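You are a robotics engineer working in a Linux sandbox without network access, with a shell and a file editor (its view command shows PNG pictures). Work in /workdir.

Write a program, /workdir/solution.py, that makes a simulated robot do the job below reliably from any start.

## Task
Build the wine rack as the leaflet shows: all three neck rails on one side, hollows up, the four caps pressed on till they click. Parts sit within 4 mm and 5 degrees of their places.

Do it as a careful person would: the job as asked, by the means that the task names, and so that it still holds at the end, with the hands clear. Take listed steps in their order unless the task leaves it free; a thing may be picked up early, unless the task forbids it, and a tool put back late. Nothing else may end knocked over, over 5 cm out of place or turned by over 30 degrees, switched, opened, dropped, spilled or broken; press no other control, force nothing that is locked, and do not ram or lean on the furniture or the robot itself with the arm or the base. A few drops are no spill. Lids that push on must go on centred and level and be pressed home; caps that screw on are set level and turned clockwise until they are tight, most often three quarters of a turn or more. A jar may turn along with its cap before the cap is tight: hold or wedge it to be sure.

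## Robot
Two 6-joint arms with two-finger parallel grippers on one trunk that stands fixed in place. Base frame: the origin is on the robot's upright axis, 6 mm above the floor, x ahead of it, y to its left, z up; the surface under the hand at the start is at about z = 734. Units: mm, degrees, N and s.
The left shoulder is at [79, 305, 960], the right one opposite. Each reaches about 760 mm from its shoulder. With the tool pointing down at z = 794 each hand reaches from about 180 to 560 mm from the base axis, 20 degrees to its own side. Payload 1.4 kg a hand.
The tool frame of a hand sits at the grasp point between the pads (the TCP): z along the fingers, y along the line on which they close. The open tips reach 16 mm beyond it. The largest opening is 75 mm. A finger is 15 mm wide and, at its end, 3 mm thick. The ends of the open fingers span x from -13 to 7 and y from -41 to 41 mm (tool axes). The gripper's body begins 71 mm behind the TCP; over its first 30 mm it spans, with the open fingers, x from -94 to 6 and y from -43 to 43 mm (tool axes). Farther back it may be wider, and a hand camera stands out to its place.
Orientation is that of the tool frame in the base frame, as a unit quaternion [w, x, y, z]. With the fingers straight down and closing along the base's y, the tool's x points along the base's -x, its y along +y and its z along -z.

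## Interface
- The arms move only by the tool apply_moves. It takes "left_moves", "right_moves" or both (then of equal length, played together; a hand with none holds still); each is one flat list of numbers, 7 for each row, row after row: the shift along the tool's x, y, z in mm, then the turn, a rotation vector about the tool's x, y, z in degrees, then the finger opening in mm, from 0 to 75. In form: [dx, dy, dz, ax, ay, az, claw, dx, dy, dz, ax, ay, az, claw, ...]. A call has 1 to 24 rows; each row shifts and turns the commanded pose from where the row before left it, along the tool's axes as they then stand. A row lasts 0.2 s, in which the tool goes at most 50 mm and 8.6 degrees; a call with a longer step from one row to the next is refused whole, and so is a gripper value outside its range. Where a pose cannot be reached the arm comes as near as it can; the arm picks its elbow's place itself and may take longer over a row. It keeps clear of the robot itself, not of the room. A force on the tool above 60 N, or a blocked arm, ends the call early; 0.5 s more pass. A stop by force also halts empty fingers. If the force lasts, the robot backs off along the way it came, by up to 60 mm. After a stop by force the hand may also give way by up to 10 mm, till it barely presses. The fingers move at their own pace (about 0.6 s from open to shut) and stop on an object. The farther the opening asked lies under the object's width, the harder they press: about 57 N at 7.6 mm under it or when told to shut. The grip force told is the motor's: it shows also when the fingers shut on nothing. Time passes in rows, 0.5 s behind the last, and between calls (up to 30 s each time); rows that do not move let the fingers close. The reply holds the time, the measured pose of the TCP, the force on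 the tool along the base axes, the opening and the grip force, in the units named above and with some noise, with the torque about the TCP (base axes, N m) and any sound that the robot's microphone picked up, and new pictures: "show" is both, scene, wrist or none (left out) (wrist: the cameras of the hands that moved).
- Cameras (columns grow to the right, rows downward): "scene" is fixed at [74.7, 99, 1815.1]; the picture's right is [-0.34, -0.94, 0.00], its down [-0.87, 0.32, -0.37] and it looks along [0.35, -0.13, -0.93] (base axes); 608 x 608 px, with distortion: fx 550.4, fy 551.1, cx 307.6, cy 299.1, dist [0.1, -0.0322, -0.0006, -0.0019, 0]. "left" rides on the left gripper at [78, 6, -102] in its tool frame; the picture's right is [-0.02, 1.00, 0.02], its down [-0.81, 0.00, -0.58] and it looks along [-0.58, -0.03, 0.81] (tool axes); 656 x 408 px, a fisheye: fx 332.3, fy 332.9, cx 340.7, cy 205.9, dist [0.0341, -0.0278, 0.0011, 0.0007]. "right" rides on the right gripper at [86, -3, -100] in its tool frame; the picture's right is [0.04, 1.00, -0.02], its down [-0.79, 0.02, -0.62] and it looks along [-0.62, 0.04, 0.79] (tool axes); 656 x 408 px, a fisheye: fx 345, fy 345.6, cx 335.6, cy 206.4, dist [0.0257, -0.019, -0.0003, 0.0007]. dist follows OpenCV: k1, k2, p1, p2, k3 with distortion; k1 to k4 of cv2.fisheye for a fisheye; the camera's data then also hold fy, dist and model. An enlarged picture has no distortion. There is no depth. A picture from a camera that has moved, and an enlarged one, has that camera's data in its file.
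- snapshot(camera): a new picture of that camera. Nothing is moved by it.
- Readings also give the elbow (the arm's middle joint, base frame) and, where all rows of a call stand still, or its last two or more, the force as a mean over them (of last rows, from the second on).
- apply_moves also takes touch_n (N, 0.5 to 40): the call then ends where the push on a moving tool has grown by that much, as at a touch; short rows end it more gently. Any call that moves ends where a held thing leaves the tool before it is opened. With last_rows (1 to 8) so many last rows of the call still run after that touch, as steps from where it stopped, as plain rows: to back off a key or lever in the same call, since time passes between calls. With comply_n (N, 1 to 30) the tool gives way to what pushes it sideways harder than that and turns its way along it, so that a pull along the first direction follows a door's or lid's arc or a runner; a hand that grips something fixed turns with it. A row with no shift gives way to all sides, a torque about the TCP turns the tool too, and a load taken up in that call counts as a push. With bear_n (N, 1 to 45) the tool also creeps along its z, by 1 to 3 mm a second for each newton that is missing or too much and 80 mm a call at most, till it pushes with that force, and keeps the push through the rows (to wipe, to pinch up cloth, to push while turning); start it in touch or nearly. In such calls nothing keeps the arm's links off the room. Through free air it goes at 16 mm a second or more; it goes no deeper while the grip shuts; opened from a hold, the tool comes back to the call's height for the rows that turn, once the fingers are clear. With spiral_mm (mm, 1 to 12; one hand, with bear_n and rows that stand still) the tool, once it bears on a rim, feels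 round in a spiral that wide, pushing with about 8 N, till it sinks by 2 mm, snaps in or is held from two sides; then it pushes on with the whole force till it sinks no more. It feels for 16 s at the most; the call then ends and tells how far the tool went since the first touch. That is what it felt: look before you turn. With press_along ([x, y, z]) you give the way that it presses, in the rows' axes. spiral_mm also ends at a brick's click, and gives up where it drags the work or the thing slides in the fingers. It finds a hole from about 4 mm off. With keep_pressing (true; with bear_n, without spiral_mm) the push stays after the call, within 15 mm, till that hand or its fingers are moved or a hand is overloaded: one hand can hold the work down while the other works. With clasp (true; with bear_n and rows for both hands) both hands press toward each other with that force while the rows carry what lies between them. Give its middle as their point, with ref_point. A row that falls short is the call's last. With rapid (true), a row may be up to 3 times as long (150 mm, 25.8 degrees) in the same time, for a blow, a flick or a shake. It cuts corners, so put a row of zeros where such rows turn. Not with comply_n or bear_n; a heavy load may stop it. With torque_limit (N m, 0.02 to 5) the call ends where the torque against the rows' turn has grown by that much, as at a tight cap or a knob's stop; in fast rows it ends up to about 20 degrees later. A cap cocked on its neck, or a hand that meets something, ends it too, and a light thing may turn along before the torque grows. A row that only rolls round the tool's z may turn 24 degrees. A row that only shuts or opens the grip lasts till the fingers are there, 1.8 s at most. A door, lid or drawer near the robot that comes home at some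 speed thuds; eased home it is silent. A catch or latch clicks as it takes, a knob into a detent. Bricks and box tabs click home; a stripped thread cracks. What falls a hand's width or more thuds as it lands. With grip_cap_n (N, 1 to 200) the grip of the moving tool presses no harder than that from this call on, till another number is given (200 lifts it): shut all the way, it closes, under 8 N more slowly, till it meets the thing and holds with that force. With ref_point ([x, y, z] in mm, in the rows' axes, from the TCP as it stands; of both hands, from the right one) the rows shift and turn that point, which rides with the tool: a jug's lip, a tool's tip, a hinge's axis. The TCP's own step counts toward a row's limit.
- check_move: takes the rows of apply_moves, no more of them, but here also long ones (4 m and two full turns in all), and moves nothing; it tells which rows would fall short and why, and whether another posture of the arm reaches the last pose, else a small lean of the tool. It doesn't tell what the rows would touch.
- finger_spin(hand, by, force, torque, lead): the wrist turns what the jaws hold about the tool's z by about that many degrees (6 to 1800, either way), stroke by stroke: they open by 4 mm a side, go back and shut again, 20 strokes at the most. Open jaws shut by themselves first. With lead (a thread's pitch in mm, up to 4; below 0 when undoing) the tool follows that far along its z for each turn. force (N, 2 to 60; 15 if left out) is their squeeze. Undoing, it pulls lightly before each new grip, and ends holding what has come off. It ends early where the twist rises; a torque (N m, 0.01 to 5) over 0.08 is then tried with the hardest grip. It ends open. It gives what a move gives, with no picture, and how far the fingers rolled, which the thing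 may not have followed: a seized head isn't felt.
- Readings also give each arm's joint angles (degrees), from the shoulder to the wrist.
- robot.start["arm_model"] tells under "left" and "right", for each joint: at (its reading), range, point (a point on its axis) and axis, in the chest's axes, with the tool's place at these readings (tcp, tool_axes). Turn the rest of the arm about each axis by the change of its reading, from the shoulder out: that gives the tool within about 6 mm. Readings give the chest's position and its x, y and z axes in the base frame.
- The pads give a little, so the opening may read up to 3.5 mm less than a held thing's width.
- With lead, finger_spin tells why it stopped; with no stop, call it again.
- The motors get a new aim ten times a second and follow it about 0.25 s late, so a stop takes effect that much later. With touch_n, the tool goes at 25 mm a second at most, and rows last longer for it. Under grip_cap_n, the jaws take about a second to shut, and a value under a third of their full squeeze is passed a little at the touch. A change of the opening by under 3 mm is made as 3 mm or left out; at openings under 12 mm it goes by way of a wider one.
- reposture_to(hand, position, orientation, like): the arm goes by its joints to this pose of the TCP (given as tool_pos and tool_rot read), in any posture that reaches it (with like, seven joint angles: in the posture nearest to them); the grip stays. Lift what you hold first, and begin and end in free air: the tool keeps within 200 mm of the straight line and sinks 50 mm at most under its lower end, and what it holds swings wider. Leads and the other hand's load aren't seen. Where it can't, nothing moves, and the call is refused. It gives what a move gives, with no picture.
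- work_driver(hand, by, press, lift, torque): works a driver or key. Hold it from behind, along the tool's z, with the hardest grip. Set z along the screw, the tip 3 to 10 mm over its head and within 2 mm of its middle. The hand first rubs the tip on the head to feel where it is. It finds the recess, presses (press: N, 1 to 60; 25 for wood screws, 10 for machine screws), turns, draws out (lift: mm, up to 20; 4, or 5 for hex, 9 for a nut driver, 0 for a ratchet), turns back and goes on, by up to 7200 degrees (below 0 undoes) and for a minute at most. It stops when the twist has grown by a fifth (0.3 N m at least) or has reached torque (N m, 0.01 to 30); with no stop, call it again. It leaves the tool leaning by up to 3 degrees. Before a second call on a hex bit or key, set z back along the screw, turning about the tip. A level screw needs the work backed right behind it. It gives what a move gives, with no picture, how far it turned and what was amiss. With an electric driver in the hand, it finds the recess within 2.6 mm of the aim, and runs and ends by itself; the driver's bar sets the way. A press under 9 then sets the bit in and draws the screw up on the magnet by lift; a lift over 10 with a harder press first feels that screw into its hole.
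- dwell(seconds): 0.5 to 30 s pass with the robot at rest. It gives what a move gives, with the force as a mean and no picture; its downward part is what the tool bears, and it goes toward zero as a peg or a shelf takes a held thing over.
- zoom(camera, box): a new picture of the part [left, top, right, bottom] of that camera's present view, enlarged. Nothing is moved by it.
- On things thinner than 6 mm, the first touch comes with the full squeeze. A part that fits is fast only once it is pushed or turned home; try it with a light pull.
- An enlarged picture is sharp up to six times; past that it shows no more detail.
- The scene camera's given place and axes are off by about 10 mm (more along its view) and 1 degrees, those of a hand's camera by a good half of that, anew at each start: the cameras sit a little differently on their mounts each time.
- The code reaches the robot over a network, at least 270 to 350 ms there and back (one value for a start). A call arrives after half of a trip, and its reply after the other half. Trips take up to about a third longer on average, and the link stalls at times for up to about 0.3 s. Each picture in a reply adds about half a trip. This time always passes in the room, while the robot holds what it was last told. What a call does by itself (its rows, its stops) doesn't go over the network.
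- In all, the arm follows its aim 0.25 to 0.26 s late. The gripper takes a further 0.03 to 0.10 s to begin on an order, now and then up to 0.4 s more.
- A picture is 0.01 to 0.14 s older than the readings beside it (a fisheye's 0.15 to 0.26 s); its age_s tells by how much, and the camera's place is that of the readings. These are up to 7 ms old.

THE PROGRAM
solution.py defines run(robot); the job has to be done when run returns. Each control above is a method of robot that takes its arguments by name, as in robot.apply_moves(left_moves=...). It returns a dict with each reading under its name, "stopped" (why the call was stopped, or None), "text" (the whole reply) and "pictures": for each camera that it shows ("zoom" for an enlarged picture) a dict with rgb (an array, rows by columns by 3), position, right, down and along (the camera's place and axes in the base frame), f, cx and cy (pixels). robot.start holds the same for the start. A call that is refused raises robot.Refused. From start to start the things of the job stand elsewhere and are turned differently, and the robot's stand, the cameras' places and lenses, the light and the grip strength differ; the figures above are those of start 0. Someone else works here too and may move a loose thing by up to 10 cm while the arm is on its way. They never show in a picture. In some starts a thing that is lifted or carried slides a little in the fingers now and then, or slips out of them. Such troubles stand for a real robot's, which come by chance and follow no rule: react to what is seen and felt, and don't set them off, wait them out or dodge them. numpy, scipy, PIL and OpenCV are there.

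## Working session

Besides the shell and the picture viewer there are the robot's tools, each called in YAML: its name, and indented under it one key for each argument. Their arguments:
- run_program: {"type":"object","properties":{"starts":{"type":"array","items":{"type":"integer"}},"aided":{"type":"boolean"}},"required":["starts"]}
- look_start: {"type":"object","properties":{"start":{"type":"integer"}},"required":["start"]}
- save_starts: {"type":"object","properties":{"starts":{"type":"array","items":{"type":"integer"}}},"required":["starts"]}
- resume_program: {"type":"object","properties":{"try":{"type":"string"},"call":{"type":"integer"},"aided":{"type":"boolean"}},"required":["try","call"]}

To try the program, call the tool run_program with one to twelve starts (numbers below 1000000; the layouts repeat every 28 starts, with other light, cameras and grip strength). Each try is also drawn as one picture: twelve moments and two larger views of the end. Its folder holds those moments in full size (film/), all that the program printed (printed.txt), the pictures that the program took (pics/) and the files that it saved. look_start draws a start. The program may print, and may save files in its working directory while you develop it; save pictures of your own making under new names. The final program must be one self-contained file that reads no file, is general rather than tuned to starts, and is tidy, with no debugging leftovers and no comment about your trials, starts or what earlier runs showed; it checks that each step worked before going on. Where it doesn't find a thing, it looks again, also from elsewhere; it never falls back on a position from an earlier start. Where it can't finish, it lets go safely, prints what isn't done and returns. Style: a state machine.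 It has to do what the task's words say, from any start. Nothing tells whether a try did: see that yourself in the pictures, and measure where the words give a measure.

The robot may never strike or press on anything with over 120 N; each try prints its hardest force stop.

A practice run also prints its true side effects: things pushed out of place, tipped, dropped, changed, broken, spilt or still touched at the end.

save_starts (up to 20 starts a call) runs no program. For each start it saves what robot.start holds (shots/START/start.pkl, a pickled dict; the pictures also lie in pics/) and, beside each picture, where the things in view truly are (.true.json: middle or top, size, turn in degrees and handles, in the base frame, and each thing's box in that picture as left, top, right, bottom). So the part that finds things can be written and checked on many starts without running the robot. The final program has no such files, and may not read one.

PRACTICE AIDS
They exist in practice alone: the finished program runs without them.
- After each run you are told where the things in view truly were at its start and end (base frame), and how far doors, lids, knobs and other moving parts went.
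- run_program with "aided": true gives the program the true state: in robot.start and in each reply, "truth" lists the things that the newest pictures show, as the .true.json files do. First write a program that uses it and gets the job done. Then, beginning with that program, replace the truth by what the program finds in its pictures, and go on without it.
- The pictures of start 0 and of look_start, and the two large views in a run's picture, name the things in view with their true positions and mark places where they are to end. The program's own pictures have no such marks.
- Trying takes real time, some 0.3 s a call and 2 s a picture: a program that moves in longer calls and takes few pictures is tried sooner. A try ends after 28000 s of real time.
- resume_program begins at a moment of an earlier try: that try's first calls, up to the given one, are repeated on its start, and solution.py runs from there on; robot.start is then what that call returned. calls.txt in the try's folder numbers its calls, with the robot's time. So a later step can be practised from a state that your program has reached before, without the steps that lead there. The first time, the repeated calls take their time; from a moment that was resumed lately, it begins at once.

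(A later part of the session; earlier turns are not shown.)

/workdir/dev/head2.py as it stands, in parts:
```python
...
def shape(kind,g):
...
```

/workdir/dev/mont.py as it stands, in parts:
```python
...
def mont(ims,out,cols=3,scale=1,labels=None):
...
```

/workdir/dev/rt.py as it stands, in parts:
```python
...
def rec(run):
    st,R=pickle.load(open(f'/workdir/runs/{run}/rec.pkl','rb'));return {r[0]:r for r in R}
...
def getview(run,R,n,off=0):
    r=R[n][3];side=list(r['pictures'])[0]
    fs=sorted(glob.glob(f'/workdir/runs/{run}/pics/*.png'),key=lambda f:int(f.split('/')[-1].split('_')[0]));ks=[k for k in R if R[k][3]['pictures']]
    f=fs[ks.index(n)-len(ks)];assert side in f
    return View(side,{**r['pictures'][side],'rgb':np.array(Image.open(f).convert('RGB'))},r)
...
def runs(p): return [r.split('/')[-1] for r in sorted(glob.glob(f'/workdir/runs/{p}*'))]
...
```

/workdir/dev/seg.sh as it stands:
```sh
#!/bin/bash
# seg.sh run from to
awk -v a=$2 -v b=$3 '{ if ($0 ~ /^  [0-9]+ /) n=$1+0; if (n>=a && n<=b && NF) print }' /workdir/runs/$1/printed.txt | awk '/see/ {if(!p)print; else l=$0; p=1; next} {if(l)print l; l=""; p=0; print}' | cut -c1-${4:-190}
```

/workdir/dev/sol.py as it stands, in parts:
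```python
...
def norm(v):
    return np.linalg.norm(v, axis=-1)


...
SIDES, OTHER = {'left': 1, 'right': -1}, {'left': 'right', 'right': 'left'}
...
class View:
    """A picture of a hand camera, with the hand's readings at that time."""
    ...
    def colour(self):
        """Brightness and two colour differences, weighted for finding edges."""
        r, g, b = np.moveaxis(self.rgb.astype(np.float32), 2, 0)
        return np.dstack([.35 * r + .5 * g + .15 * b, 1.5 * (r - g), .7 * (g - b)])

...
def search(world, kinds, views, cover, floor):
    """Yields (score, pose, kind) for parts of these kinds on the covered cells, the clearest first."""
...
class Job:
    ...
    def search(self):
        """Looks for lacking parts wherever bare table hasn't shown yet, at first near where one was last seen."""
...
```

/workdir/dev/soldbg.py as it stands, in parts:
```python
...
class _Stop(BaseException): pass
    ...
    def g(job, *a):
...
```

View /workdir/v/a.png

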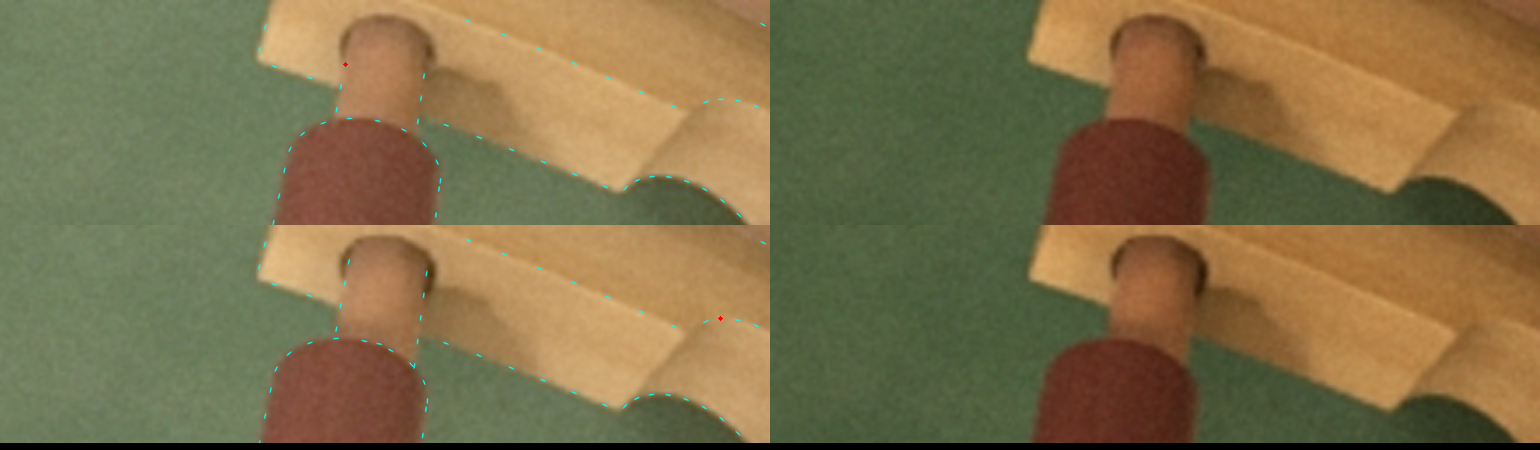

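View /workdir/v/b.png

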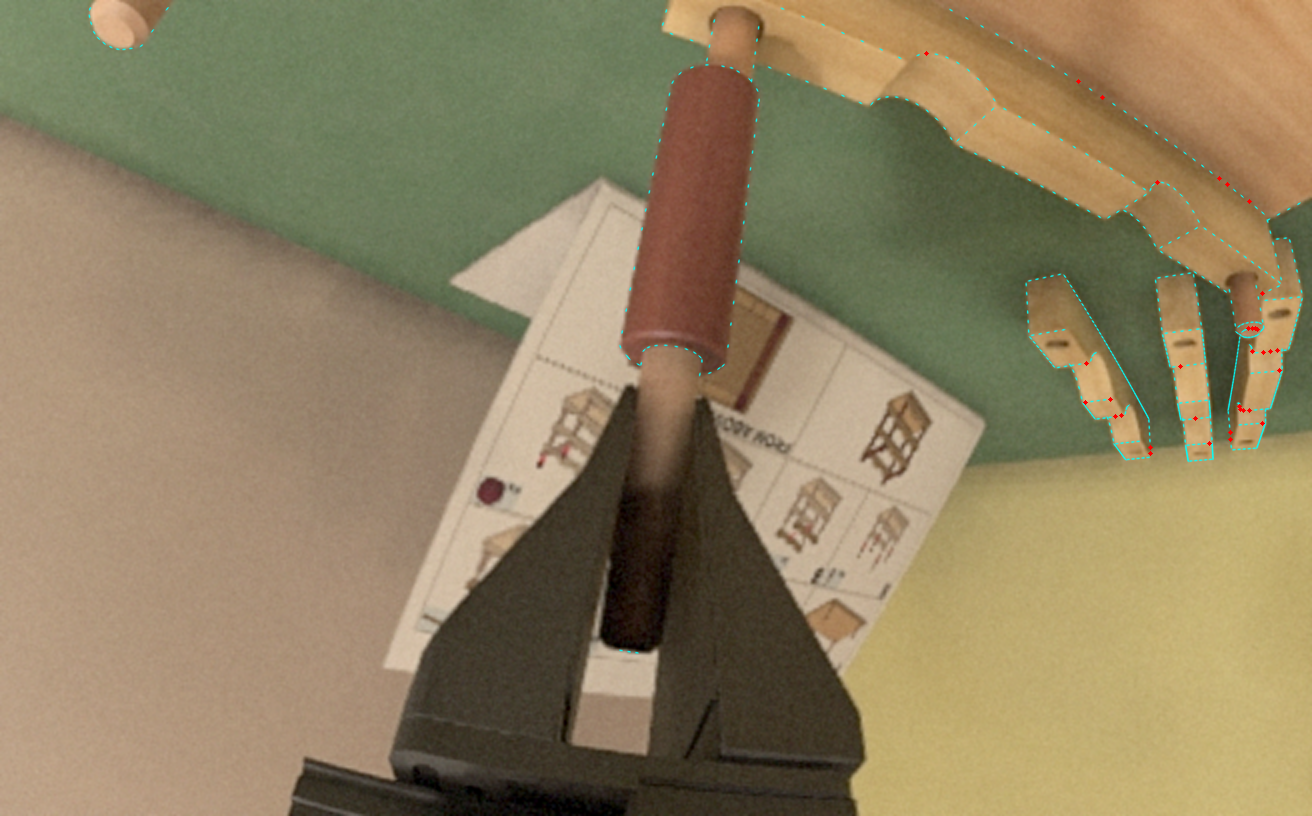

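```bash
cd /workdir && grep -c "does not go on\.$" runs/028*/printed.txt runs/025*/printed.txt | sed 's#runs/##; s#/printed.txt##' | tr '\n' ' '; echo; dev/seg.sh 028_start185 600 700 170 | grep -vE '^  [0-9]+ [lr][0-9]{2}' | head -90
```

```text
028_start183:4 028_start184:0 028_start185:0 028_start186:0 028_start188:0 028_start189:0 028_start190:2 028_start192:0 028_start193:0 028_start195:0 025_start144:0 025_start147:0 025_start148:0 025_start152:0 025_start154:3 025_start156:0 025_start159:0 025_start163:0 025_start166:0 
  600 l2 gap41.0 F[-0.1 -0.8 1.1] grip[-0.1 -0.1 -51.8 0.3 -0.4 -0.0] 
    see base(2425,0.76)[1.0 0.1 0.2 -0.0 -0.2 0.4] cap(110,0.97)[0.3 1.0 0.1 0.2 0.1 0.1] low: b1(725,0.38) l10(117,0.43) s0.9518
GRASP #600 done 17 t2031 
  601 l4 gap41.0 F[-0.1 -0.9 1.3] grip[-0.4 -0.8 -35.4 0.2 0.1 -0.3] 
  602 l2 gap41.0 F[-0.1 -0.2 0.8] grip[-0.3 -0.7 -35.3 0.2 0.1 -0.3] 
    see base(2419,0.75)[0.3 -0.0 0.0 -0.0 -0.0 0.1] cap(119,0.98)[0.2 0.0 -0.1 0.0 -0.0 0.0] low: s0.9518
  603 l6 gap41.0 F[-0.8 0.1 1.6] grip[2.5 0.8 -4.3 -0.0 0.0 -0.1] 
  604 l3 gap41.0 F[-0.1 0.3 1.8] grip[-0.2 -0.2 0.1 -0.0 -0.0 0.3] 
  605 l4 gap23.6 F[-0.6 1.1 0.6] grip[0.0 0.6 0.1 0.0 -0.1 0.2] 
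  606 l4 gap23.6 F[1.2 -2.6 -2.1] goal[126.6 -93.3 -249.5 -0.0 0.1 51.3] 
  607 l2 gap23.6 F[0.6 -2.2 -1.5] goal[126.6 -93.3 -249.5 -0.0 0.1 51.3] 
    see base(2330,0.69)[-0.3 0.2 0.1 0.0 -0.0 -0.1] cap(74,0.41)[0.0 0.2 0.2 0.1 -0.0 0.0] low: b1(973,0.49) c18(74,0.41) s0.9518
    see base(2305,0.79)[0.0 0.3 0.6 -0.0 -0.1 -0.1] cap(75,0.40)[0.1 0.2 1.3 -0.8 -0.1 -0.0] low: c18(75,0.40) s0.9518
  608 l6 gap23.6 F[-0.5 1.2 1.6] goal[126.0 -92.8 -256.8 -0.5 -0.1 51.4] 
  609 l4 gap40.5 F[-0.0 0.3 0.5] goal[126.0 -92.9 -256.6 -0.5 -0.1 51.4] 
CHOOSE #609 done 17 t2046 
SEARCH #609 done 17 t2046 
  612 l4 gap74.5 F[0.4 -0.6 0.1] 
  613 l2 gap74.5 F[0.5 -1.0 0.3] 
    see base(1696,0.90)[0.3 0.9 0.1 0.1 -0.1 -0.3] low: b1(273,0.49) s0.9518
  620 r4 gap75.1 F[1.4 3.7 0.8] 
  621 r2 gap75.1 F[1.1 2.8 0.8] 
    see base(2131,0.92)[0.7 -0.1 0.7 0.0 -0.1 -0.1] low: s0.9518
CHOOSE #621 done 17 t2081 
REACH #621 done 17 t2081 left cap cost 10 tilt -35 lean 0 at [-0.6 -3.5 18.5] from [243.5 92.5 738.1] to seat [236.8 249.6 997.0]
  625 l4 gap40.5 F[0.3 -0.3 0.3] grip[378.8 -127.0 -29.9 41.1 -16.6 -136.3] 
  629 l2 gap40.5 F[-0.8 2.6 0.9] grip[-0.3 -0.1 -50.4 0.2 -0.4 0.1] 
    see base(2446,0.88)[-0.9 0.4 0.1 0.1 -0.1 -0.0] cap(69,0.97)[-0.4 -0.9 0.1 0.1 0.1 -0.1] low: s0.9518
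GRASP #629 done 17 t2105 
  630 l4 gap40.5 F[0.4 -2.0 -0.3] grip[-0.0 -0.3 -36.0 -0.1 0.2 -0.0] 
  631 l2 gap40.5 F[-0.9 1.1 0.1] grip[-0.0 0.1 -36.0 0.0 0.2 -0.1] 
    see base(2353,0.83)[0.8 -0.3 0.3 -0.0 -0.1 0.3] cap(73,0.98)[0.4 0.3 0.3 0.1 0.0 0.0] low: s0.9518
  632 l6 gap40.5 F[-0.4 -0.1 1.7] grip[1.9 -0.5 -4.7 0.0 -0.0 -0.0] 
  633 l3 gap40.5 F[-1.1 2.3 1.9] grip[0.6 -0.1 -0.4 0.0 -0.0 -0.0] 
  634 l4 gap23.6 F[-1.5 2.3 1.4] grip[0.6 0.2 -0.0 0.1 0.1 -0.1] 
  635 l4 gap23.6 F[1.1 -2.3 -2.3] goal[127.3 -93.1 -249.1 -0.3 -0.1 49.3] 
  636 l2 gap23.6 F[0.7 -2.0 -1.6] goal[127.3 -93.1 -249.1 -0.3 -0.1 49.3] 
    see base(2414,0.81)[0.1 -0.3 0.5 0.1 -0.0 -0.1] cap(75,0.39)[0.2 0.9 0.3 0.1 -0.0 -0.0] low: c20(75,0.39) s0.9518
    see base(2416,0.79)[0.3 -0.2 0.7 0.1 -0.2 -0.1] cap(74,0.10)[1.0 5.6 -1.2 1.2 -0.2 -0.0] low: c20(74,0.10) s0.9518
  637 l6 gap23.4 F[-1.1 2.4 1.1] goal[126.4 -92.5 -257.5 0.3 0.3 49.4] 
  638 l4 gap40.3 F[0.4 -2.2 -1.1] goal[125.3 -92.0 -257.6 0.4 0.4 49.2] 
CHOOSE #638 done 17 t2121 
SEARCH #638 done 17 t2121 
  646 r2 gap75.1 F[-0.1 -1.7 0.5] 
    see base(2432,0.94)[0.6 0.7 -0.2 0.0 0.1 -0.1] low: s0.9518
  648 r2 gap75.1 F[0.5 2.4 0.7] 
    see base(1835,0.89)[-1.1 -0.4 0.2 0.1 -0.0 -0.2] low: s0.9518
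CHOOSE #648 done 17 t2159 
REACH #648 done 17 t2160 left cap cost 10 tilt -35 lean 0 at [-0.6 -3.5 18.5] from [244.0 92.8 738.1] to seat [236.9 249.5 997.0]
  655 l2 gap40.3 F[0.1 0.8 1.3] grip[-0.2 1.0 -51.0 0.4 -0.3 -0.1] 
    see base(2477,0.86)[-0.4 0.6 0.2 -0.0 -0.1 0.0] cap(69,0.97)[-0.9 -0.4 0.0 0.1 0.0 -0.1] low: s0.9518
GRASP #655 done 17 t2188 
  656 l4 gap40.3 F[0.5 -2.4 -0.1] grip[0.4 -0.2 -35.6 -0.1 0.0 0.1] 
  657 l2 gap40.3 F[0.6 -1.2 -0.1] grip[0.3 -0.3 -35.6 -0.1 0.0 0.2] 
    see base(2398,0.82)[0.5 -0.8 0.2 0.0 -0.1 0.1] cap(73,0.98)[0.6 0.5 0.2 0.1 0.0 0.1] low: s0.9518
  658 l6 gap40.3 F[-1.7 1.5 2.1] grip[1.7 -0.0 -4.4 0.1 0.1 -0.0] 
  659 l3 gap40.3 F[-0.9 -0.2 1.5] grip[0.8 -0.5 0.3 0.2 0.2 -0.1] 
  660 l4 gap23.6 F[0.0 -0.7 0.6] grip[0.4 -0.5 0.6 0.2 0.1 0.2] 
  661 l4 gap23.6 F[0.1 -1.4 -2.0] goal[126.1 -93.1 -250.1 -0.2 0.0 50.6] 
  662 l2 gap23.6 F[-0.4 -0.8 -1.7] goal[126.1 -93.1 -250.1 -0.2 0.0 50.6] 
    see base(2338,0.79)[0.3 -0.1 0.4 0.1 -0.0 0.1] cap(75,0.26)[0.2 0.7 -0.1 0.1 -0.0 -0.0] low: c20(75,0.26) s0.9518
    see base(2338,0.79)[0.5 -0.1 0.7 0.1 -0.2 0.2] cap(69,0.10)[-0.4 -0.2 -9.5 22.3 -3.9 0.1] low: c20(69,0.10) s0.9518
  663 l5 gap23.6 F[-1.6 2.4 1.7] goal[125.3 -92.0 -256.8 -0.0 0.1 50.6] 
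  664 l4 gap40.5 F[-0.9 1.5 1.3] goal[125.0 -92.1 -257.1 -0.0 0.1 50.6] 
CHOOSE #664 done 17 t2204 
SEARCH #664 done 17 t2204 
  667 l4 gap75.1 F[0.4 0.1 -0.5] 
  668 l2 gap75.1 F[-0.2 1.0 -0.8] 
    see base(979,0.91)[-1.1 0.5 -0.2 0.0 -0.0 -0.3] low: s0.9518
  674 r2 gap75.1 F[-1.8 -1.8 0.1] 
    see base(1314,0.90)[0.5 1.7 -0.2 0.1 -0.0 0.1] low: s0.9518
CHOOSE #674 done 17 t2232 
REACH #674 done 17 t2232 left cap cost 9 tilt -30 lean 0 at [-0.5 -2.7 18.9] from [243.4 92.5 738.1] to seat [237.0 249.0 997.0]
  677 l4 gap41.0 F[1.7 0.6 1.3] grip[379.0 -112.2 -59.7 34.4 -15.3 -135.2] 
  681 l2 gap41.0 F[-0.8 2.9 0.9] grip[-0.0 0.9 -50.0 0.2 -0.3 -0.3] 
    see base(2475,0.85)[0.2 0.1 0.4 -0.1 -0.1 0.0] cap(102,0.97)[-0.5 0.2 0.0 0.1 -0.1 -0.0] low: s0.9518
GRASP #681 done 17 t2256 
  682 l4 gap41.0 F[-0.2 -0.5 0.8] grip[-0.7 -0.7 -36.2 0.2 0.0 0.2] 
  683 l2 gap41.0 F[-0.3 -0.4 1.1] grip[-0.7 -0.8 -36.2 0.2 0.0 0.2] 
    see base(2422,0.84)[0.4 -0.5 -0.0 0.0 -0.0 0.1] cap(118,0.98)[0.5 0.3 0.0 0.0 0.0 0.0] low: s0.9518
  684 l6 gap41.0 F[-0.6 -0.2 1.6] grip[2.6 0.1 -5.0 -0.0 0.1 -0.1] 
  685 l3 gap41.0 F[-1.3 0.8 1.6] grip[-0.1 0.1 0.3 0.0 0.1 -0.2] 
  686 l4 gap23.6 F[-0.2 -0.5 0.8] grip[-0.5 0.2 0.8 -0.1 0.1 0.2] 
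  687 l4 gap23.6 F[0.0 -1.0 -2.3] goal[125.7 -93.0 -248.8 -0.0 0.0 52.2] 
  688 l2 gap23.6 F[-0.4 -0.4 -1.8] goal[125.7 -93.0 -248.8 -0.0 0.0 52.2] 
    see base(2241,0.74)[0.0 -0.5 -0.0 0.0 0.0 0.1] cap(75,0.70)[0.2 0.9 -0.2 0.2 -0.1 -0.0] low: s0.9518
    see base(2213,0.74)[0.2 -0.4 0.1 0.0 0.0 0.1] cap(75,0.69)[0.4 0.8 0.1 -0.9 0.2 -0.1] low: s0.9518
CARRY #688 done 17 t2267 
TROUBLE there is no clear way for the arm ['carry', 'travel', 'way']
Trouble: there is no clear way for the arm.
```

```bash
cd /workdir/dev && cat > t54.py <<'E'
from rt import *
run='028_start185'
R=rec(run);ims=[]
for n in (607,636,662,688):
    v=getview(run,R,n)
    ims.append(v.rgb)
mont(ims,'/workdir/v/a.png',2,1)
E
python t54.py; cd ..; dev/seg.sh 028_start185 688 712 150 | grep -v '    see'; cat src/30_view.py
```

```text
  688 l2 gap23.6 F[-0.4 -0.4 -1.8] goal[125.7 -93.0 -248.8 -0.0 0.0 52.2] 
CARRY #688 done 17 t2267 
TROUBLE there is no clear way for the arm ['carry', 'travel', 'way']
Trouble: there is no clear way for the arm.
RECOVER #688 done 17 t2270 
  689 l3 gap23.6 F[-0.7 0.9 0.0] goal[124.8 -92.4 -249.1 0.1 -0.1 52.1] 
  690 r3 gap75.1 F[-1.2 0.7 -2.2] 
  691 l2 gap23.6 F[-1.0 0.9 -0.5] goal[124.8 -92.4 -249.1 0.1 -0.1 52.1] 
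CARRY #691 done 17 t2281 
  692 l22 gap23.6 F[2.0 -5.5 2.4] goal[2.7 528.6 256.9 -15.8 75.5 -112.9] 
  693 l21 gap23.6 F[-4.1 2.2 -6.8] goal[-121.3 210.1 403.4 -44.8 67.1 -131.6] 
  694 l21 gap23.6 F[-2.8 -1.1 1.8] goal[-116.0 60.9 163.7 -19.0 33.7 -64.9] 
  695 l21 gap23.6 F[-1.3 -0.9 0.7] goal[-0.4 -1.0 9.9 0.0 -0.3 -0.1] 
  696 l2 gap23.6 F[-1.4 -0.9 0.5] goal[-0.4 -1.0 9.9 0.0 -0.3 -0.1] 
SET_DOWN #696 done 17 t2315 
  697 l4 gap23.6 F[-1.5 -1.9 1.4] goal[0.3 0.4 6.1 -0.1 0.1 0.3] 
  698 l4 gap23.6 F[-2.5 -2.3 1.8] goal[0.0 0.3 3.2 -0.0 0.0 -0.0] 
  699 l4 gap23.6 F[-2.5 -1.9 2.4] goal[-0.0 0.9 -1.2 0.0 -0.0 -0.0] 
RELEASE #699 done 17 t2320 
  700 l3 gap23.6 F[-1.5 -0.9 1.9] goal[-0.1 1.0 -1.3 0.1 -0.0 -0.1] 
  701 l4 gap40.5 F[-1.7 -1.4 1.8] goal[0.0 1.1 -1.3 0.0 -0.0 -0.1] 
WITHDRAW #701 done 17 t2323 
  702 l5 gap40.5 F[-0.5 -0.8 -1.1] grip[-1.7 -0.2 -22.6 0.0 1.3 -0.0] 
  703 l2 gap40.5 F[-0.4 -0.8 -0.6] grip[-1.6 -0.2 -22.6 -0.0 1.3 -0.0] 
CHOOSE #703 done 17 t2326 
REACH #703 done 17 t2326 left cap cost 3 tilt 15 lean 0 at [4.0 1.5 19.5] from [341.6 387.0 738.1] to seat [236.5 249.8 997.0]
  704 l19 gap40.5 F[4.8 1.9 -3.1] grip[14.6 -17.3 -40.6 7.8 25.0 -37.2] 
  705 l19 gap40.5 F[3.1 1.4 -1.1] grip[0.2 -0.7 -49.1 0.2 0.6 -0.1] 
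  706 l2 gap40.5 F[2.4 0.9 -0.3] grip[0.2 -0.6 -49.1 0.2 0.6 -0.1] 
GRASP #706 done 17 t2334 
  707 l4 gap40.5 F[0.1 0.0 2.0] grip[-0.6 1.1 -36.6 0.0 -0.3 -0.2] 
  708 l2 gap40.5 F[-0.1 0.0 1.5] grip[-0.6 1.0 -36.6 0.0 -0.3 -0.1] 
  709 l6 gap40.5 F[-1.9 -0.4 1.7] grip[-0.2 -0.2 -3.7 -0.3 0.0 0.2] 
  710 l3 gap40.5 F[-2.2 -1.7 1.3] grip[-0.0 0.7 -0.3 -0.0 0.1 0.1] 
  711 l4 gap23.8 F[1.8 0.3 -0.0] grip[-0.4 0.7 -0.0 0.0 -0.3 0.1] 
  712 l4 gap23.8 F[0.2 -0.7 -1.9] goal[-75.6 -156.1 -249.2 -0.0 0.1 5.7] 
# ---------------------------------------------------------------- pictures

def read_pose(reply, side):
    T = shift(*reply[side + '_tool_pos'])
    T[:3, :3] = Rotation.from_quat(np.roll(reply[side + '_tool_rot'], -1)).as_matrix()
    return T


class View:
    """A picture of a hand camera, with the hand's readings at that time."""

    def __init__(self, side, picture, reply):
        self.side, self.rgb = side, picture['rgb']
        self.reading, self.gap = read_pose(reply, side), reply[side + '_finger_gap']
        self.focal = np.array([picture['f'], picture.get('fy', picture['f'])])
        self.centre = np.array([picture['cx'], picture['cy']])
        self.size = np.array(self.rgb.shape[1::-1])
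        self.fisheye = np.r_[picture['dist'][::-1], 1] if picture.get('model') == 'fisheye' else None
        self.pose = shift(*picture['position'])
        self.pose[:3, :3] = Rotation.from_matrix(
            np.c_[picture['right'], picture['down'], picture['along']]).as_matrix()
        self.open = np.ones(self.rgb.shape[:2], bool)
        self.bare = None

    def pixels(self, points):
        """Where points of the camera's frame show in the picture."""
        if self.fisheye is None:
            return points[..., :2] / np.maximum(points[..., 2:], 1) * self.focal + self.centre
        r = norm(points[..., :2]) + 1e-9
        angle = np.minimum(np.arctan2(r, points[..., 2]), 1.5)
        stretch = angle * np.polyval(self.fisheye, angle ** 2) / r
        return points[..., :2] * stretch[..., None] * self.focal + self.centre

    def project(self, points):
        return self.pixels(carry(inv(self.pose), points))

    def lookup(self, image, uv, *layer):
        """Values of a map over the picture at the pixels uv; zero outside."""
        inside = ((uv >= 0) & (uv <= self.size - 1)).all(-1)
        i = np.clip(uv + .5, 0, self.size - 1).astype(int)
        return image[(*layer, i[..., 1], i[..., 0])] * inside

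    def mask_hand(self, mount):
        """Closes the pixels that show the hand itself or lie outside the lens."""
        closed = np.zeros(self.open.shape, np.uint8)
        half = max(45, self.gap / 2 + 27)
        pieces = [np.transpose(grid((6, -90), (-half, half), (-62, -95)))]
        for sign in (-1, 1):
            corners = finger_corners(sign, self.gap)
            pieces += [corners[i:i + 2].reshape(-1, 3) for i in range(len(FINGER) - 1)]
        for corners in pieces:
            points = np.linspace(corners[:, None], corners[None], 5).reshape(-1, 3)
            uv = np.clip(self.pixels(carry(inv(mount), points)), -2e4, 2e4)
            cv2.fillConvexPoly(closed, cv2.convexHull(uv.round().astype(np.int32)), 1)
        if self.fisheye is not None:
            regions, _ = ndimage.label(self.rgb.max(2) < 6)
            closed[np.isin(regions, regions[[0, 0, -1, -1], [0, -1, 0, -1]]) & (regions > 0)] = 1
        self.open = cv2.distanceTransform(1 - closed, cv2.DIST_L2, 3) > self.focal[0] / 85
        self.open[:3] = self.open[-3:] = self.open[:, :3] = self.open[:, -3:] = False

    def colour(self):
        """Brightness and two colour differences, weighted for finding edges."""
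        r, g, b = np.moveaxis(self.rgb.astype(np.float32), 2, 0)
        return np.dstack([.35 * r + .5 * g + .15 * b, 1.5 * (r - g), .7 * (g - b)])

    def redness(self):
        smooth = cv2.GaussianBlur(self.rgb.astype(np.float32), (0, 0), .8) + 6
        return np.log(smooth[..., 0] / smooth[..., 1])

    @cached_property
    def edge_maps(self):
        """How well each pixel lies on an edge of each of 8 directions: sharp, and smeared."""
        smooth = cv2.GaussianBlur(self.colour(), (0, 0), .7)
        gx, gy = cv2.Sobel(smooth, -1, 1, 0) / 8, cv2.Sobel(smooth, -1, 0, 1) / 8
        xx, xy, yy = (gx * gx).sum(2), (gx * gy).sum(2), (gy * gy).sum(2)
        sharp, smeared, width = [], [], max(2, self.focal[0] / 250)
        for c, s in turn('z', np.arange(8) * 22.5)[:, :2, 0].astype(np.float32):
            along = np.abs(c * c * xx + 2 * c * s * xy + s * s * yy)
            edge = np.maximum(np.sqrt(np.abs(xx + yy - along)) - 1.5 * np.sqrt(along), 0) ** 2
            edge = (255 * edge / (edge + 16)).astype(np.uint8) * self.open
            sharp.append(edge)
            smeared.append(cv2.GaussianBlur(cv2.dilate(cv2.blur(edge, (2, 2)), np.ones((5, 5))), (0, 0), width))
        return np.array(sharp), np.array(smeared)

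    def edge_support(self, uv, direction, smeared=False):
        layer = np.round(np.arctan2(direction[..., 1], direction[..., 0]) * 8 / np.pi).astype(int) % 8
        return self.lookup(self.edge_maps[smeared], uv, layer) / 255

    def edges_across(self, uv, direction, reach, keep=5):
        """The clearest edges on a line across each outline piece: offsets, and trust from 0 to 1."""
        normal = direction[:, ::-1] * (-1, 1)
        steps = np.arange(-reach - 2, reach + 2.1, .5)
        line = uv[:, None] + steps[:, None] * normal[:, None]
        spacing, colour = max(1, self.focal[0] / 500), self.colour()
        profile = np.mean([cv2.remap(colour, (line + k * spacing * direction[:, None]).astype(np.float32), None,
                                     cv2.INTER_CUBIC, borderMode=cv2.BORDER_REPLICATE) for k in range(-2, 3)], 0)
        slope = 2 * norm(ndimage.gaussian_filter1d(profile, 1.4, axis=1, order=1))
        before, here, after = slope[:, 3:-5], slope[:, 4:-4], slope[:, 5:-3]
        peak = (here > before) & (here >= after) & (here > 1.5)
        offset = steps[4:-4] + peak * .25 * (before - after) / np.minimum(before - 2 * here + after, -1e-6)
        best = np.argsort(-(peak * here), axis=1)[:, :keep]
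        trust = peak * here ** 2 / (here ** 2 + 20)
        return np.take_along_axis(offset, best, 1), np.take_along_axis(trust, best, 1)


def visible_pieces(edges, eyes, focal):
    """Which edge pieces show from each eye (in the shape's frame), and which of them bound it."""
    a, b = (eyes @ edges[:, k].T - (edges[:, 0] * edges[:, k]).sum(1) for k in (2, 3))
    bounding = a * b < 0
    return bounding | (np.minimum(a, b) * focal > 2.5 * (eyes ** 2).sum(-1)[..., None]), bounding


def hidden_by(solids, eye, points):
    """Which points lie behind the solids, all in the solids' frame."""
    rays, reach = unit(eye - points) + 1e-9, norm(eye - points)
    return np.any([solid.hides(points, rays, reach) for solid in solids], 0)
```

View /workdir/v/a.png

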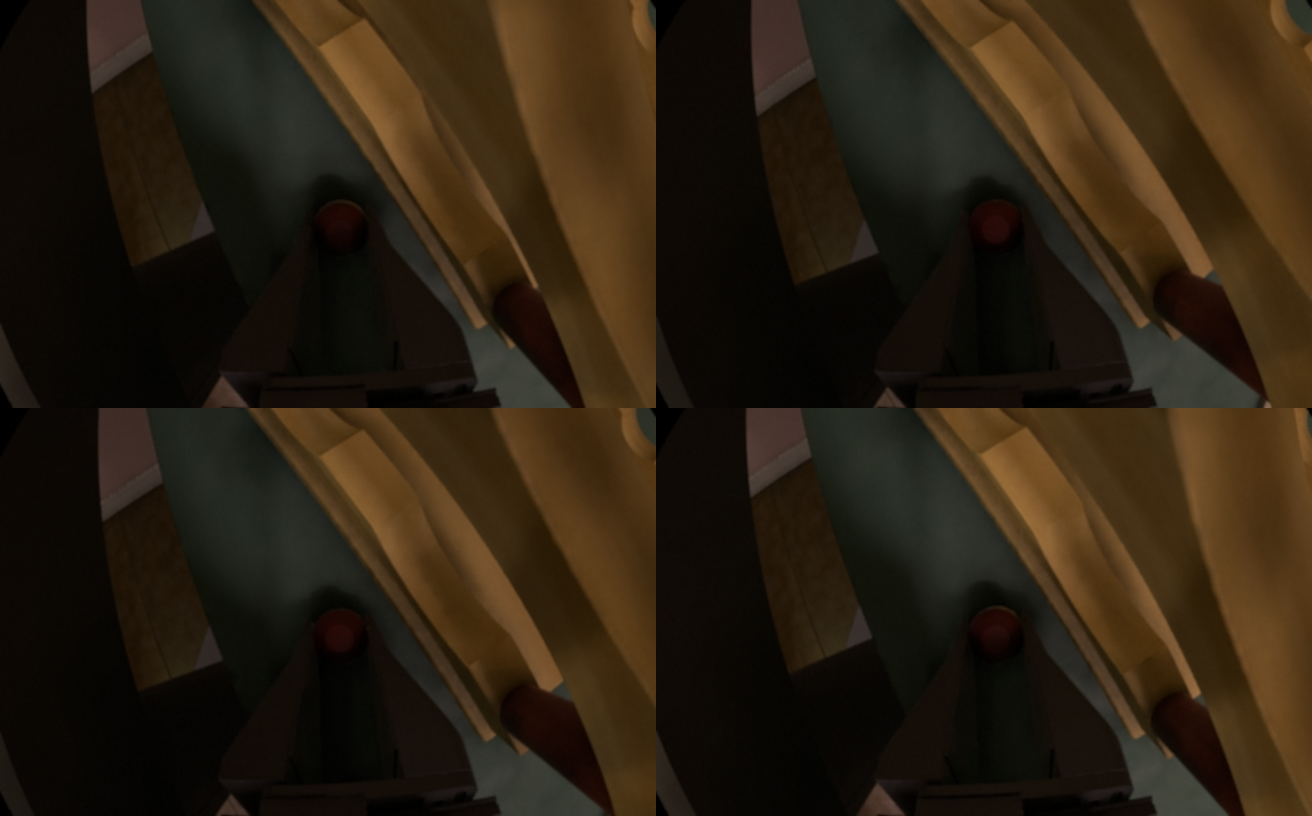

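```bash
cd /workdir/dev && cat > t55.py <<'E'
from rt import *
import re
for run in runs('024')+runs('025')+runs('028'):
    out=run[4:]
    for side in SIDES:
        fs=sorted(glob.glob(f'/workdir/runs/{run}/pics/*_{side}.png'))[::12]
        N={0:[],1:[],2:[]};B=[]
        for f in fs:
            rgb=np.array(Image.open(f).convert('RGB'));v=View.__new__(View);v.rgb=rgb
            c=v.colour();s=cv2.GaussianBlur(c,(0,0),sigmaX=.7,sigmaY=1.4);g=norm(cv2.Sobel(s,-1,1,0,ksize=1)/2)
            b=cv2.blur(c[...,0],(9,9));B.append(np.percentile(b,80))
            for k,(lo,hi) in enumerate(((8,30),(30,70),(70,200))):
                m=(b>lo)&(b<hi)
                if m.sum()>2000:N[k].append(np.percentile(g[m],40))
        out+=f' | {rgb.shape[1]} b{np.median(B):.0f} n'+' '.join(f'{np.median(N[k]):.2f}' if N[k] else '-' for k in N)
    t=open(f'/workdir/runs/{run}/printed.txt').read()
    sh=np.array([float(x) for x in re.findall(r' cap\(\d+,([0-9.]+)\)',t)])
    print(out,'cap',np.percentile(sh,[5,25,50]).round(2) if len(sh) else '')
E
python t55.py 2>&1 | cut -c1-130
```

```text
start112 | 656 b111 n0.40 0.64 0.50 | 656 b101 n0.45 0.58 0.50 cap [0.68 0.88 0.91]
start113 | 656 b108 n0.33 0.41 0.44 | 656 b96 n0.56 0.64 0.60 cap [0.87 0.91 0.91]
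start114 | 656 b115 n0.63 0.71 0.72 | 656 b88 n0.34 0.45 0.37 cap [0.21 0.53 0.91]
start115 | 656 b114 n0.75 0.88 0.86 | 656 b99 n0.58 0.76 0.62 cap [0.19 0.85 0.91]
start117 | 656 b124 n0.34 0.42 0.43 | 656 b132 n0.39 0.51 0.42 cap [0.18 0.63 0.87]
start118 | 656 b139 n0.68 0.93 0.84 | 656 b129 n0.56 0.66 0.59 cap [0.65 0.9  0.93]
start121 | 656 b109 n0.46 0.57 0.52 | 656 b124 n0.55 0.63 0.63 cap [0.62 0.9  0.92]
start122 | 656 b97 n0.42 0.65 0.48 | 656 b105 n0.50 0.60 0.49 cap [0.41 0.91 0.92]
start123 | 656 b126 n0.53 0.63 0.61 | 656 b118 n0.59 0.74 0.63 cap [0.57 0.82 0.91]
start125 | 656 b107 n0.39 0.47 0.44 | 656 b99 n0.38 0.42 0.36 cap [0.3  0.9  0.91]
start144 | 656 b125 n0.70 0.78 0.81 | 656 b93 n0.51 0.57 0.56 cap [0.67 0.86 0.92]
start147 | 656 b124 n0.48 0.54 0.54 | 656 b112 n0.37 0.39 0.36 cap [0.84 0.92 0.94]
start148 | 656 b99 n0.35 0.43 0.42 | 656 b104 n0.35 0.42 0.38 cap [0.88 0.92 0.94]
start152 | 656 b110 n0.51 0.66 0.61 | 656 b115 n0.68 0.80 0.70 cap [0.82 0.86 0.93]
start154 | 656 b112 n0.42 0.52 0.50 | 656 b112 n0.58 0.70 0.61 cap [0.75 0.9  0.95]
start156 | 656 b80 n0.36 0.38 0.36 | 656 b78 n0.64 0.66 0.69 cap 
start159 | 656 b117 n0.85 0.97 1.00 | 656 b132 n0.71 0.70 0.65 cap [0.81 0.9  0.94]
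start163 | 656 b119 n0.33 0.47 0.47 | 656 b133 n0.73 0.93 0.75 cap [0.78 0.88 0.94]
start166 | 656 b115 n0.40 0.54 0.51 | 656 b114 n0.65 0.81 0.67 cap [0.74 0.9  0.94]
start183 | 656 b133 n0.80 1.05 0.94 | 656 b127 n0.82 0.99 0.85 cap [0.73 0.87 0.92]
start184 | 656 b127 n0.56 0.66 0.65 | 656 b118 n0.43 0.57 0.49 cap [0.82 0.92 0.95]
start185 | 656 b96 n0.31 0.40 0.43 | 656 b142 n0.47 0.49 0.46 cap [0.23 0.69 0.93]
start186 | 656 b105 n0.42 0.60 0.49 | 656 b106 n0.52 0.67 0.54 cap [0.77 0.85 0.95]
start188 | 656 b132 n0.64 0.72 0.75 | 656 b127 n0.69 0.87 0.79 cap [0.85 0.89 0.95]
start189 | 656 b115 n0.40 0.50 0.49 | 656 b121 n0.88 1.02 0.88 cap [0.73 0.89 0.93]
start190 | 656 b105 n0.62 0.72 0.71 | 656 b92 n0.33 0.39 0.34 cap [0.76 0.88 0.96]
start192 | 656 b82 n0.30 0.39 0.37 | 656 b85 n0.59 0.66 0.60 cap [0.34 0.61 0.68]
start193 | 656 b119 n0.49 0.62 0.63 | 656 b94 n0.39 0.49 0.49 cap [0.68 0.82 0.94]
start195 | 656 b116 n0.87 0.95 0.98 | 656 b86 n0.80 0.82 0.81 cap [0.52 0.86 0.9 ]
```

```bash
cd /workdir && cat runs/02[458]*/printed.txt | grep -E '^  [0-9]+ ' | sed -E 's/^  [0-9]+( [lr][0-9]+ gap[-0-9.]+ F\[[^]]*\]( (goal|grip)\[[^]]*\])?)+//' | sed -E 's/[0-9.]+/N/g' | sort | uniq -c | sort -rn | head -20; grep -E 'thud|left the|slipp' runs/02[458]*/printed.txt | cut -c1-220
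```

```text
  20253  
   1289  head pan, tilt: [N, N] 
    118  stops so far: N 
     95  heard: snap 
      4  head pan, tilt: [N, N] heard: snap 
      2  stopped in row N (right hand): the held thing left the tool; the commanded pose is now the measured one stopped in row N (right hand): the held thing left the tool; the commanded pose is now the measured one
      1  stops so far: N stopped in row N (right hand): the arm was blocked (hand on something outside); the commanded pose is now the measured one stopped in row N (right hand): the arm was blocked (hand on something outside); the commanded pose is now the measured one
      1  stopped in row N (left hand): the held thing left the tool; the commanded pose is now the measured one stopped in row N (left hand): the held thing left the tool; the commanded pose is now the measured one
      1  right hand out of reach, approached as far as the arm can: row N (row N: the arm can't take that pose from this posture; short by N mm and N degrees) 
      1  heard: thud 
runs/024_start115/printed.txt:  146 r4 gap0.0 F[-4.8 -1.7 1.0] grip[-2.8 -1.4 1.0 -0.1 -0.7 -0.1] stopped in row 4 (right hand): the held thing left the tool; the commanded pose is now the measured one stopped in row 4 (
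runs/024_start115/printed.txt:TROUBLE stopped in row 4 (right hand): the held thing left the tool; the commanded pose is now the measured one ['recover', 'relax', 'send']
runs/024_start115/printed.txt:Trouble: stopped in row 4 (right hand): the held thing left the tool; the commanded pose is now the measured one.
runs/025_start144/printed.txt:  143 l5 gap0.0 F[0.0 -0.7 3.9] goal[-0.6 -0.5 0.3 -0.2 -0.2 -0.1] stopped in row 5 (left hand): the held thing left the tool; the commanded pose is now the measured one stopped in row 5 (le
runs/025_start144/printed.txt:TROUBLE stopped in row 5 (left hand): the held thing left the tool; the commanded pose is now the measured one ['set_down', 'move', 'send']
runs/025_start144/printed.txt:Trouble: stopped in row 5 (left hand): the held thing left the tool; the commanded pose is now the measured one.
runs/028_start184/printed.txt:  243 r19 gap0.0 F[1.1 1.4 -0.1] goal[-280.9 147.8 99.5 9.7 11.8 94.3] stopped in row 10 (right hand): the held thing left the tool; the commanded pose is now the measured one stopped in row
runs/028_start184/printed.txt:TROUBLE stopped in row 10 (right hand): the held thing left the tool; the commanded pose is now the measured one ['carry', 'travel', 'follow', 'send']
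runs/028_start184/printed.txt:Trouble: stopped in row 10 (right hand): the held thing left the tool; the commanded pose is now the measured one.
runs/028_start193/printed.txt:  363 l6 gap22.4 F[4.3 -4.2 0.3] goal[0.0 0.3 30.2 -0.0 -0.2 0.1] heard: thud 
```

```bash
cd /workdir/dev && cat > t56.py <<'E'
import re,glob,sys,numpy as np
for d in sorted(sum((glob.glob(f'/workdir/runs/{p}*') for p in sys.argv[1:]),[])):
    L=open(d+'/printed.txt').read().split('\n');out=[];st='';info=''
    for i,l in enumerate(L):
        m=re.match(r'([A-Z_]+) #(\d+)',l)
        if m:
            st,n=m.groups()
            if st=='REACH': info=re.search(r'tilt -?\d+ lean -?\d+',l).group(0)
        if l.startswith('    see') and not L[i+1].startswith('    see') and st in('CARRY','INSERT','GRASP'):
            m=re.search(r'\] ([a-z ]+)\((\d+),([0-9.]+)\)\[([^]]*)\]',l)
            if m:
                v=np.array(m.group(4).split(),float)
                if (np.linalg.norm(v[:3])>3.5 or np.linalg.norm(v[3:])>4) and abs(int(info.split()[-1]))<1: out.append(f'{st[:2]}#{n} {m.group(1)[:7]} {m.group(3)} {v}')
    if out: print(d[-3:],*out,sep='\n   ')
E
python t56.py 024 025 028 | cut -c1-120 | head -70
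```

```text
114
   CA#569 neck ra 0.35 [ 7.1 -0.3 -1.8  0.1 -0.  -0.3]
   CA#581 neck ra 0.40 [ 6.6 -0.7 -1.7  0.1 -0.2 -0.5]
   CA#586 neck ra 0.38 [12.  -0.9 -3.7 -0.2 -0.8 -0.6]
   CA#606 neck ra 0.32 [ 4.7 -1.2 -1.6 -0.5 -0.6 -0.7]
   CA#616 neck ra 0.41 [16.3 -0.8 -4.4 -0.7 -0.8 -0.4]
   CA#621 neck ra 0.44 [ 3.8 -0.4 -1.  -0.4 -0.1 -0.1]
   CA#626 neck ra 0.39 [ 8.  -0.2 -1.7  0.1 -0.4 -0.2]
   CA#631 neck ra 0.47 [13.9  0.3 -3.4 -0.  -0.3  0. ]
122
   GR#42 neck ra 0.93 [ 1.2 -0.3 -7.2 -0.3  3.6  0. ]
125
   GR#111 neck ra 0.94 [ 2.3  0.  -9.4  0.  -0.2 -0.2]
   CA#354 bottle  0.97 [ 0.1 -0.2 -5.  -0.1 -0.  -0.2]
144
   GR#103 cap 0.95 [ 2.7 -2.1  2.4 -0.  -0.1  0. ]
   GR#127 cap 0.81 [ 5.5 -2.   4.4  1.7  5.  -0. ]
152
   IN#581 side ti 0.79 [ 5.3  0.1  0.3  0.  -0.2  0.1]
   CA#638 cap 0.95 [ 0.2  0.2  0.7 -3.1 -4.   0. ]
154
   CA#159 bottle  0.96 [ 0.8 -0.5 -3.8 -0.6 -2.3  0.6]
   CA#187 bottle  0.85 [ 2.6 -0.1  2.3 -0.2 -5.1  0.1]
   CA#403 bottle  0.97 [-1.5  0.  -8.5 -0.3  0.1 -0.2]
163
   GR#41 cap 0.82 [ 1.3  2.3 -0.3  4.1 -2.3  0. ]
   CA#601 bottle  0.98 [-1.   0.2 -3.6 -0.2  3.5  0.3]
166
   CA#322 neck ra 0.90 [-0.   0.  -4.6  0.  -0.1 -0.1]
185
   GR#629 cap 0.10 [ 1.   5.6 -1.2  1.2 -0.2 -0. ]
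   GR#655 cap 0.10 [-0.4 -0.2 -9.5 22.3 -3.9  0.1]
186
   IN#688 cap 0.86 [-1.1  1.8  1.8 -3.9 -2.2 -0. ]
190
   IN#773 cap 0.83 [ 1.4  0.1 -0.1  0.1 -5.4  0. ]
192
   CA#327 neck ra 0.57 [ 1.5  0.6 -6.  -0.1 -4.9 -0.6]
```

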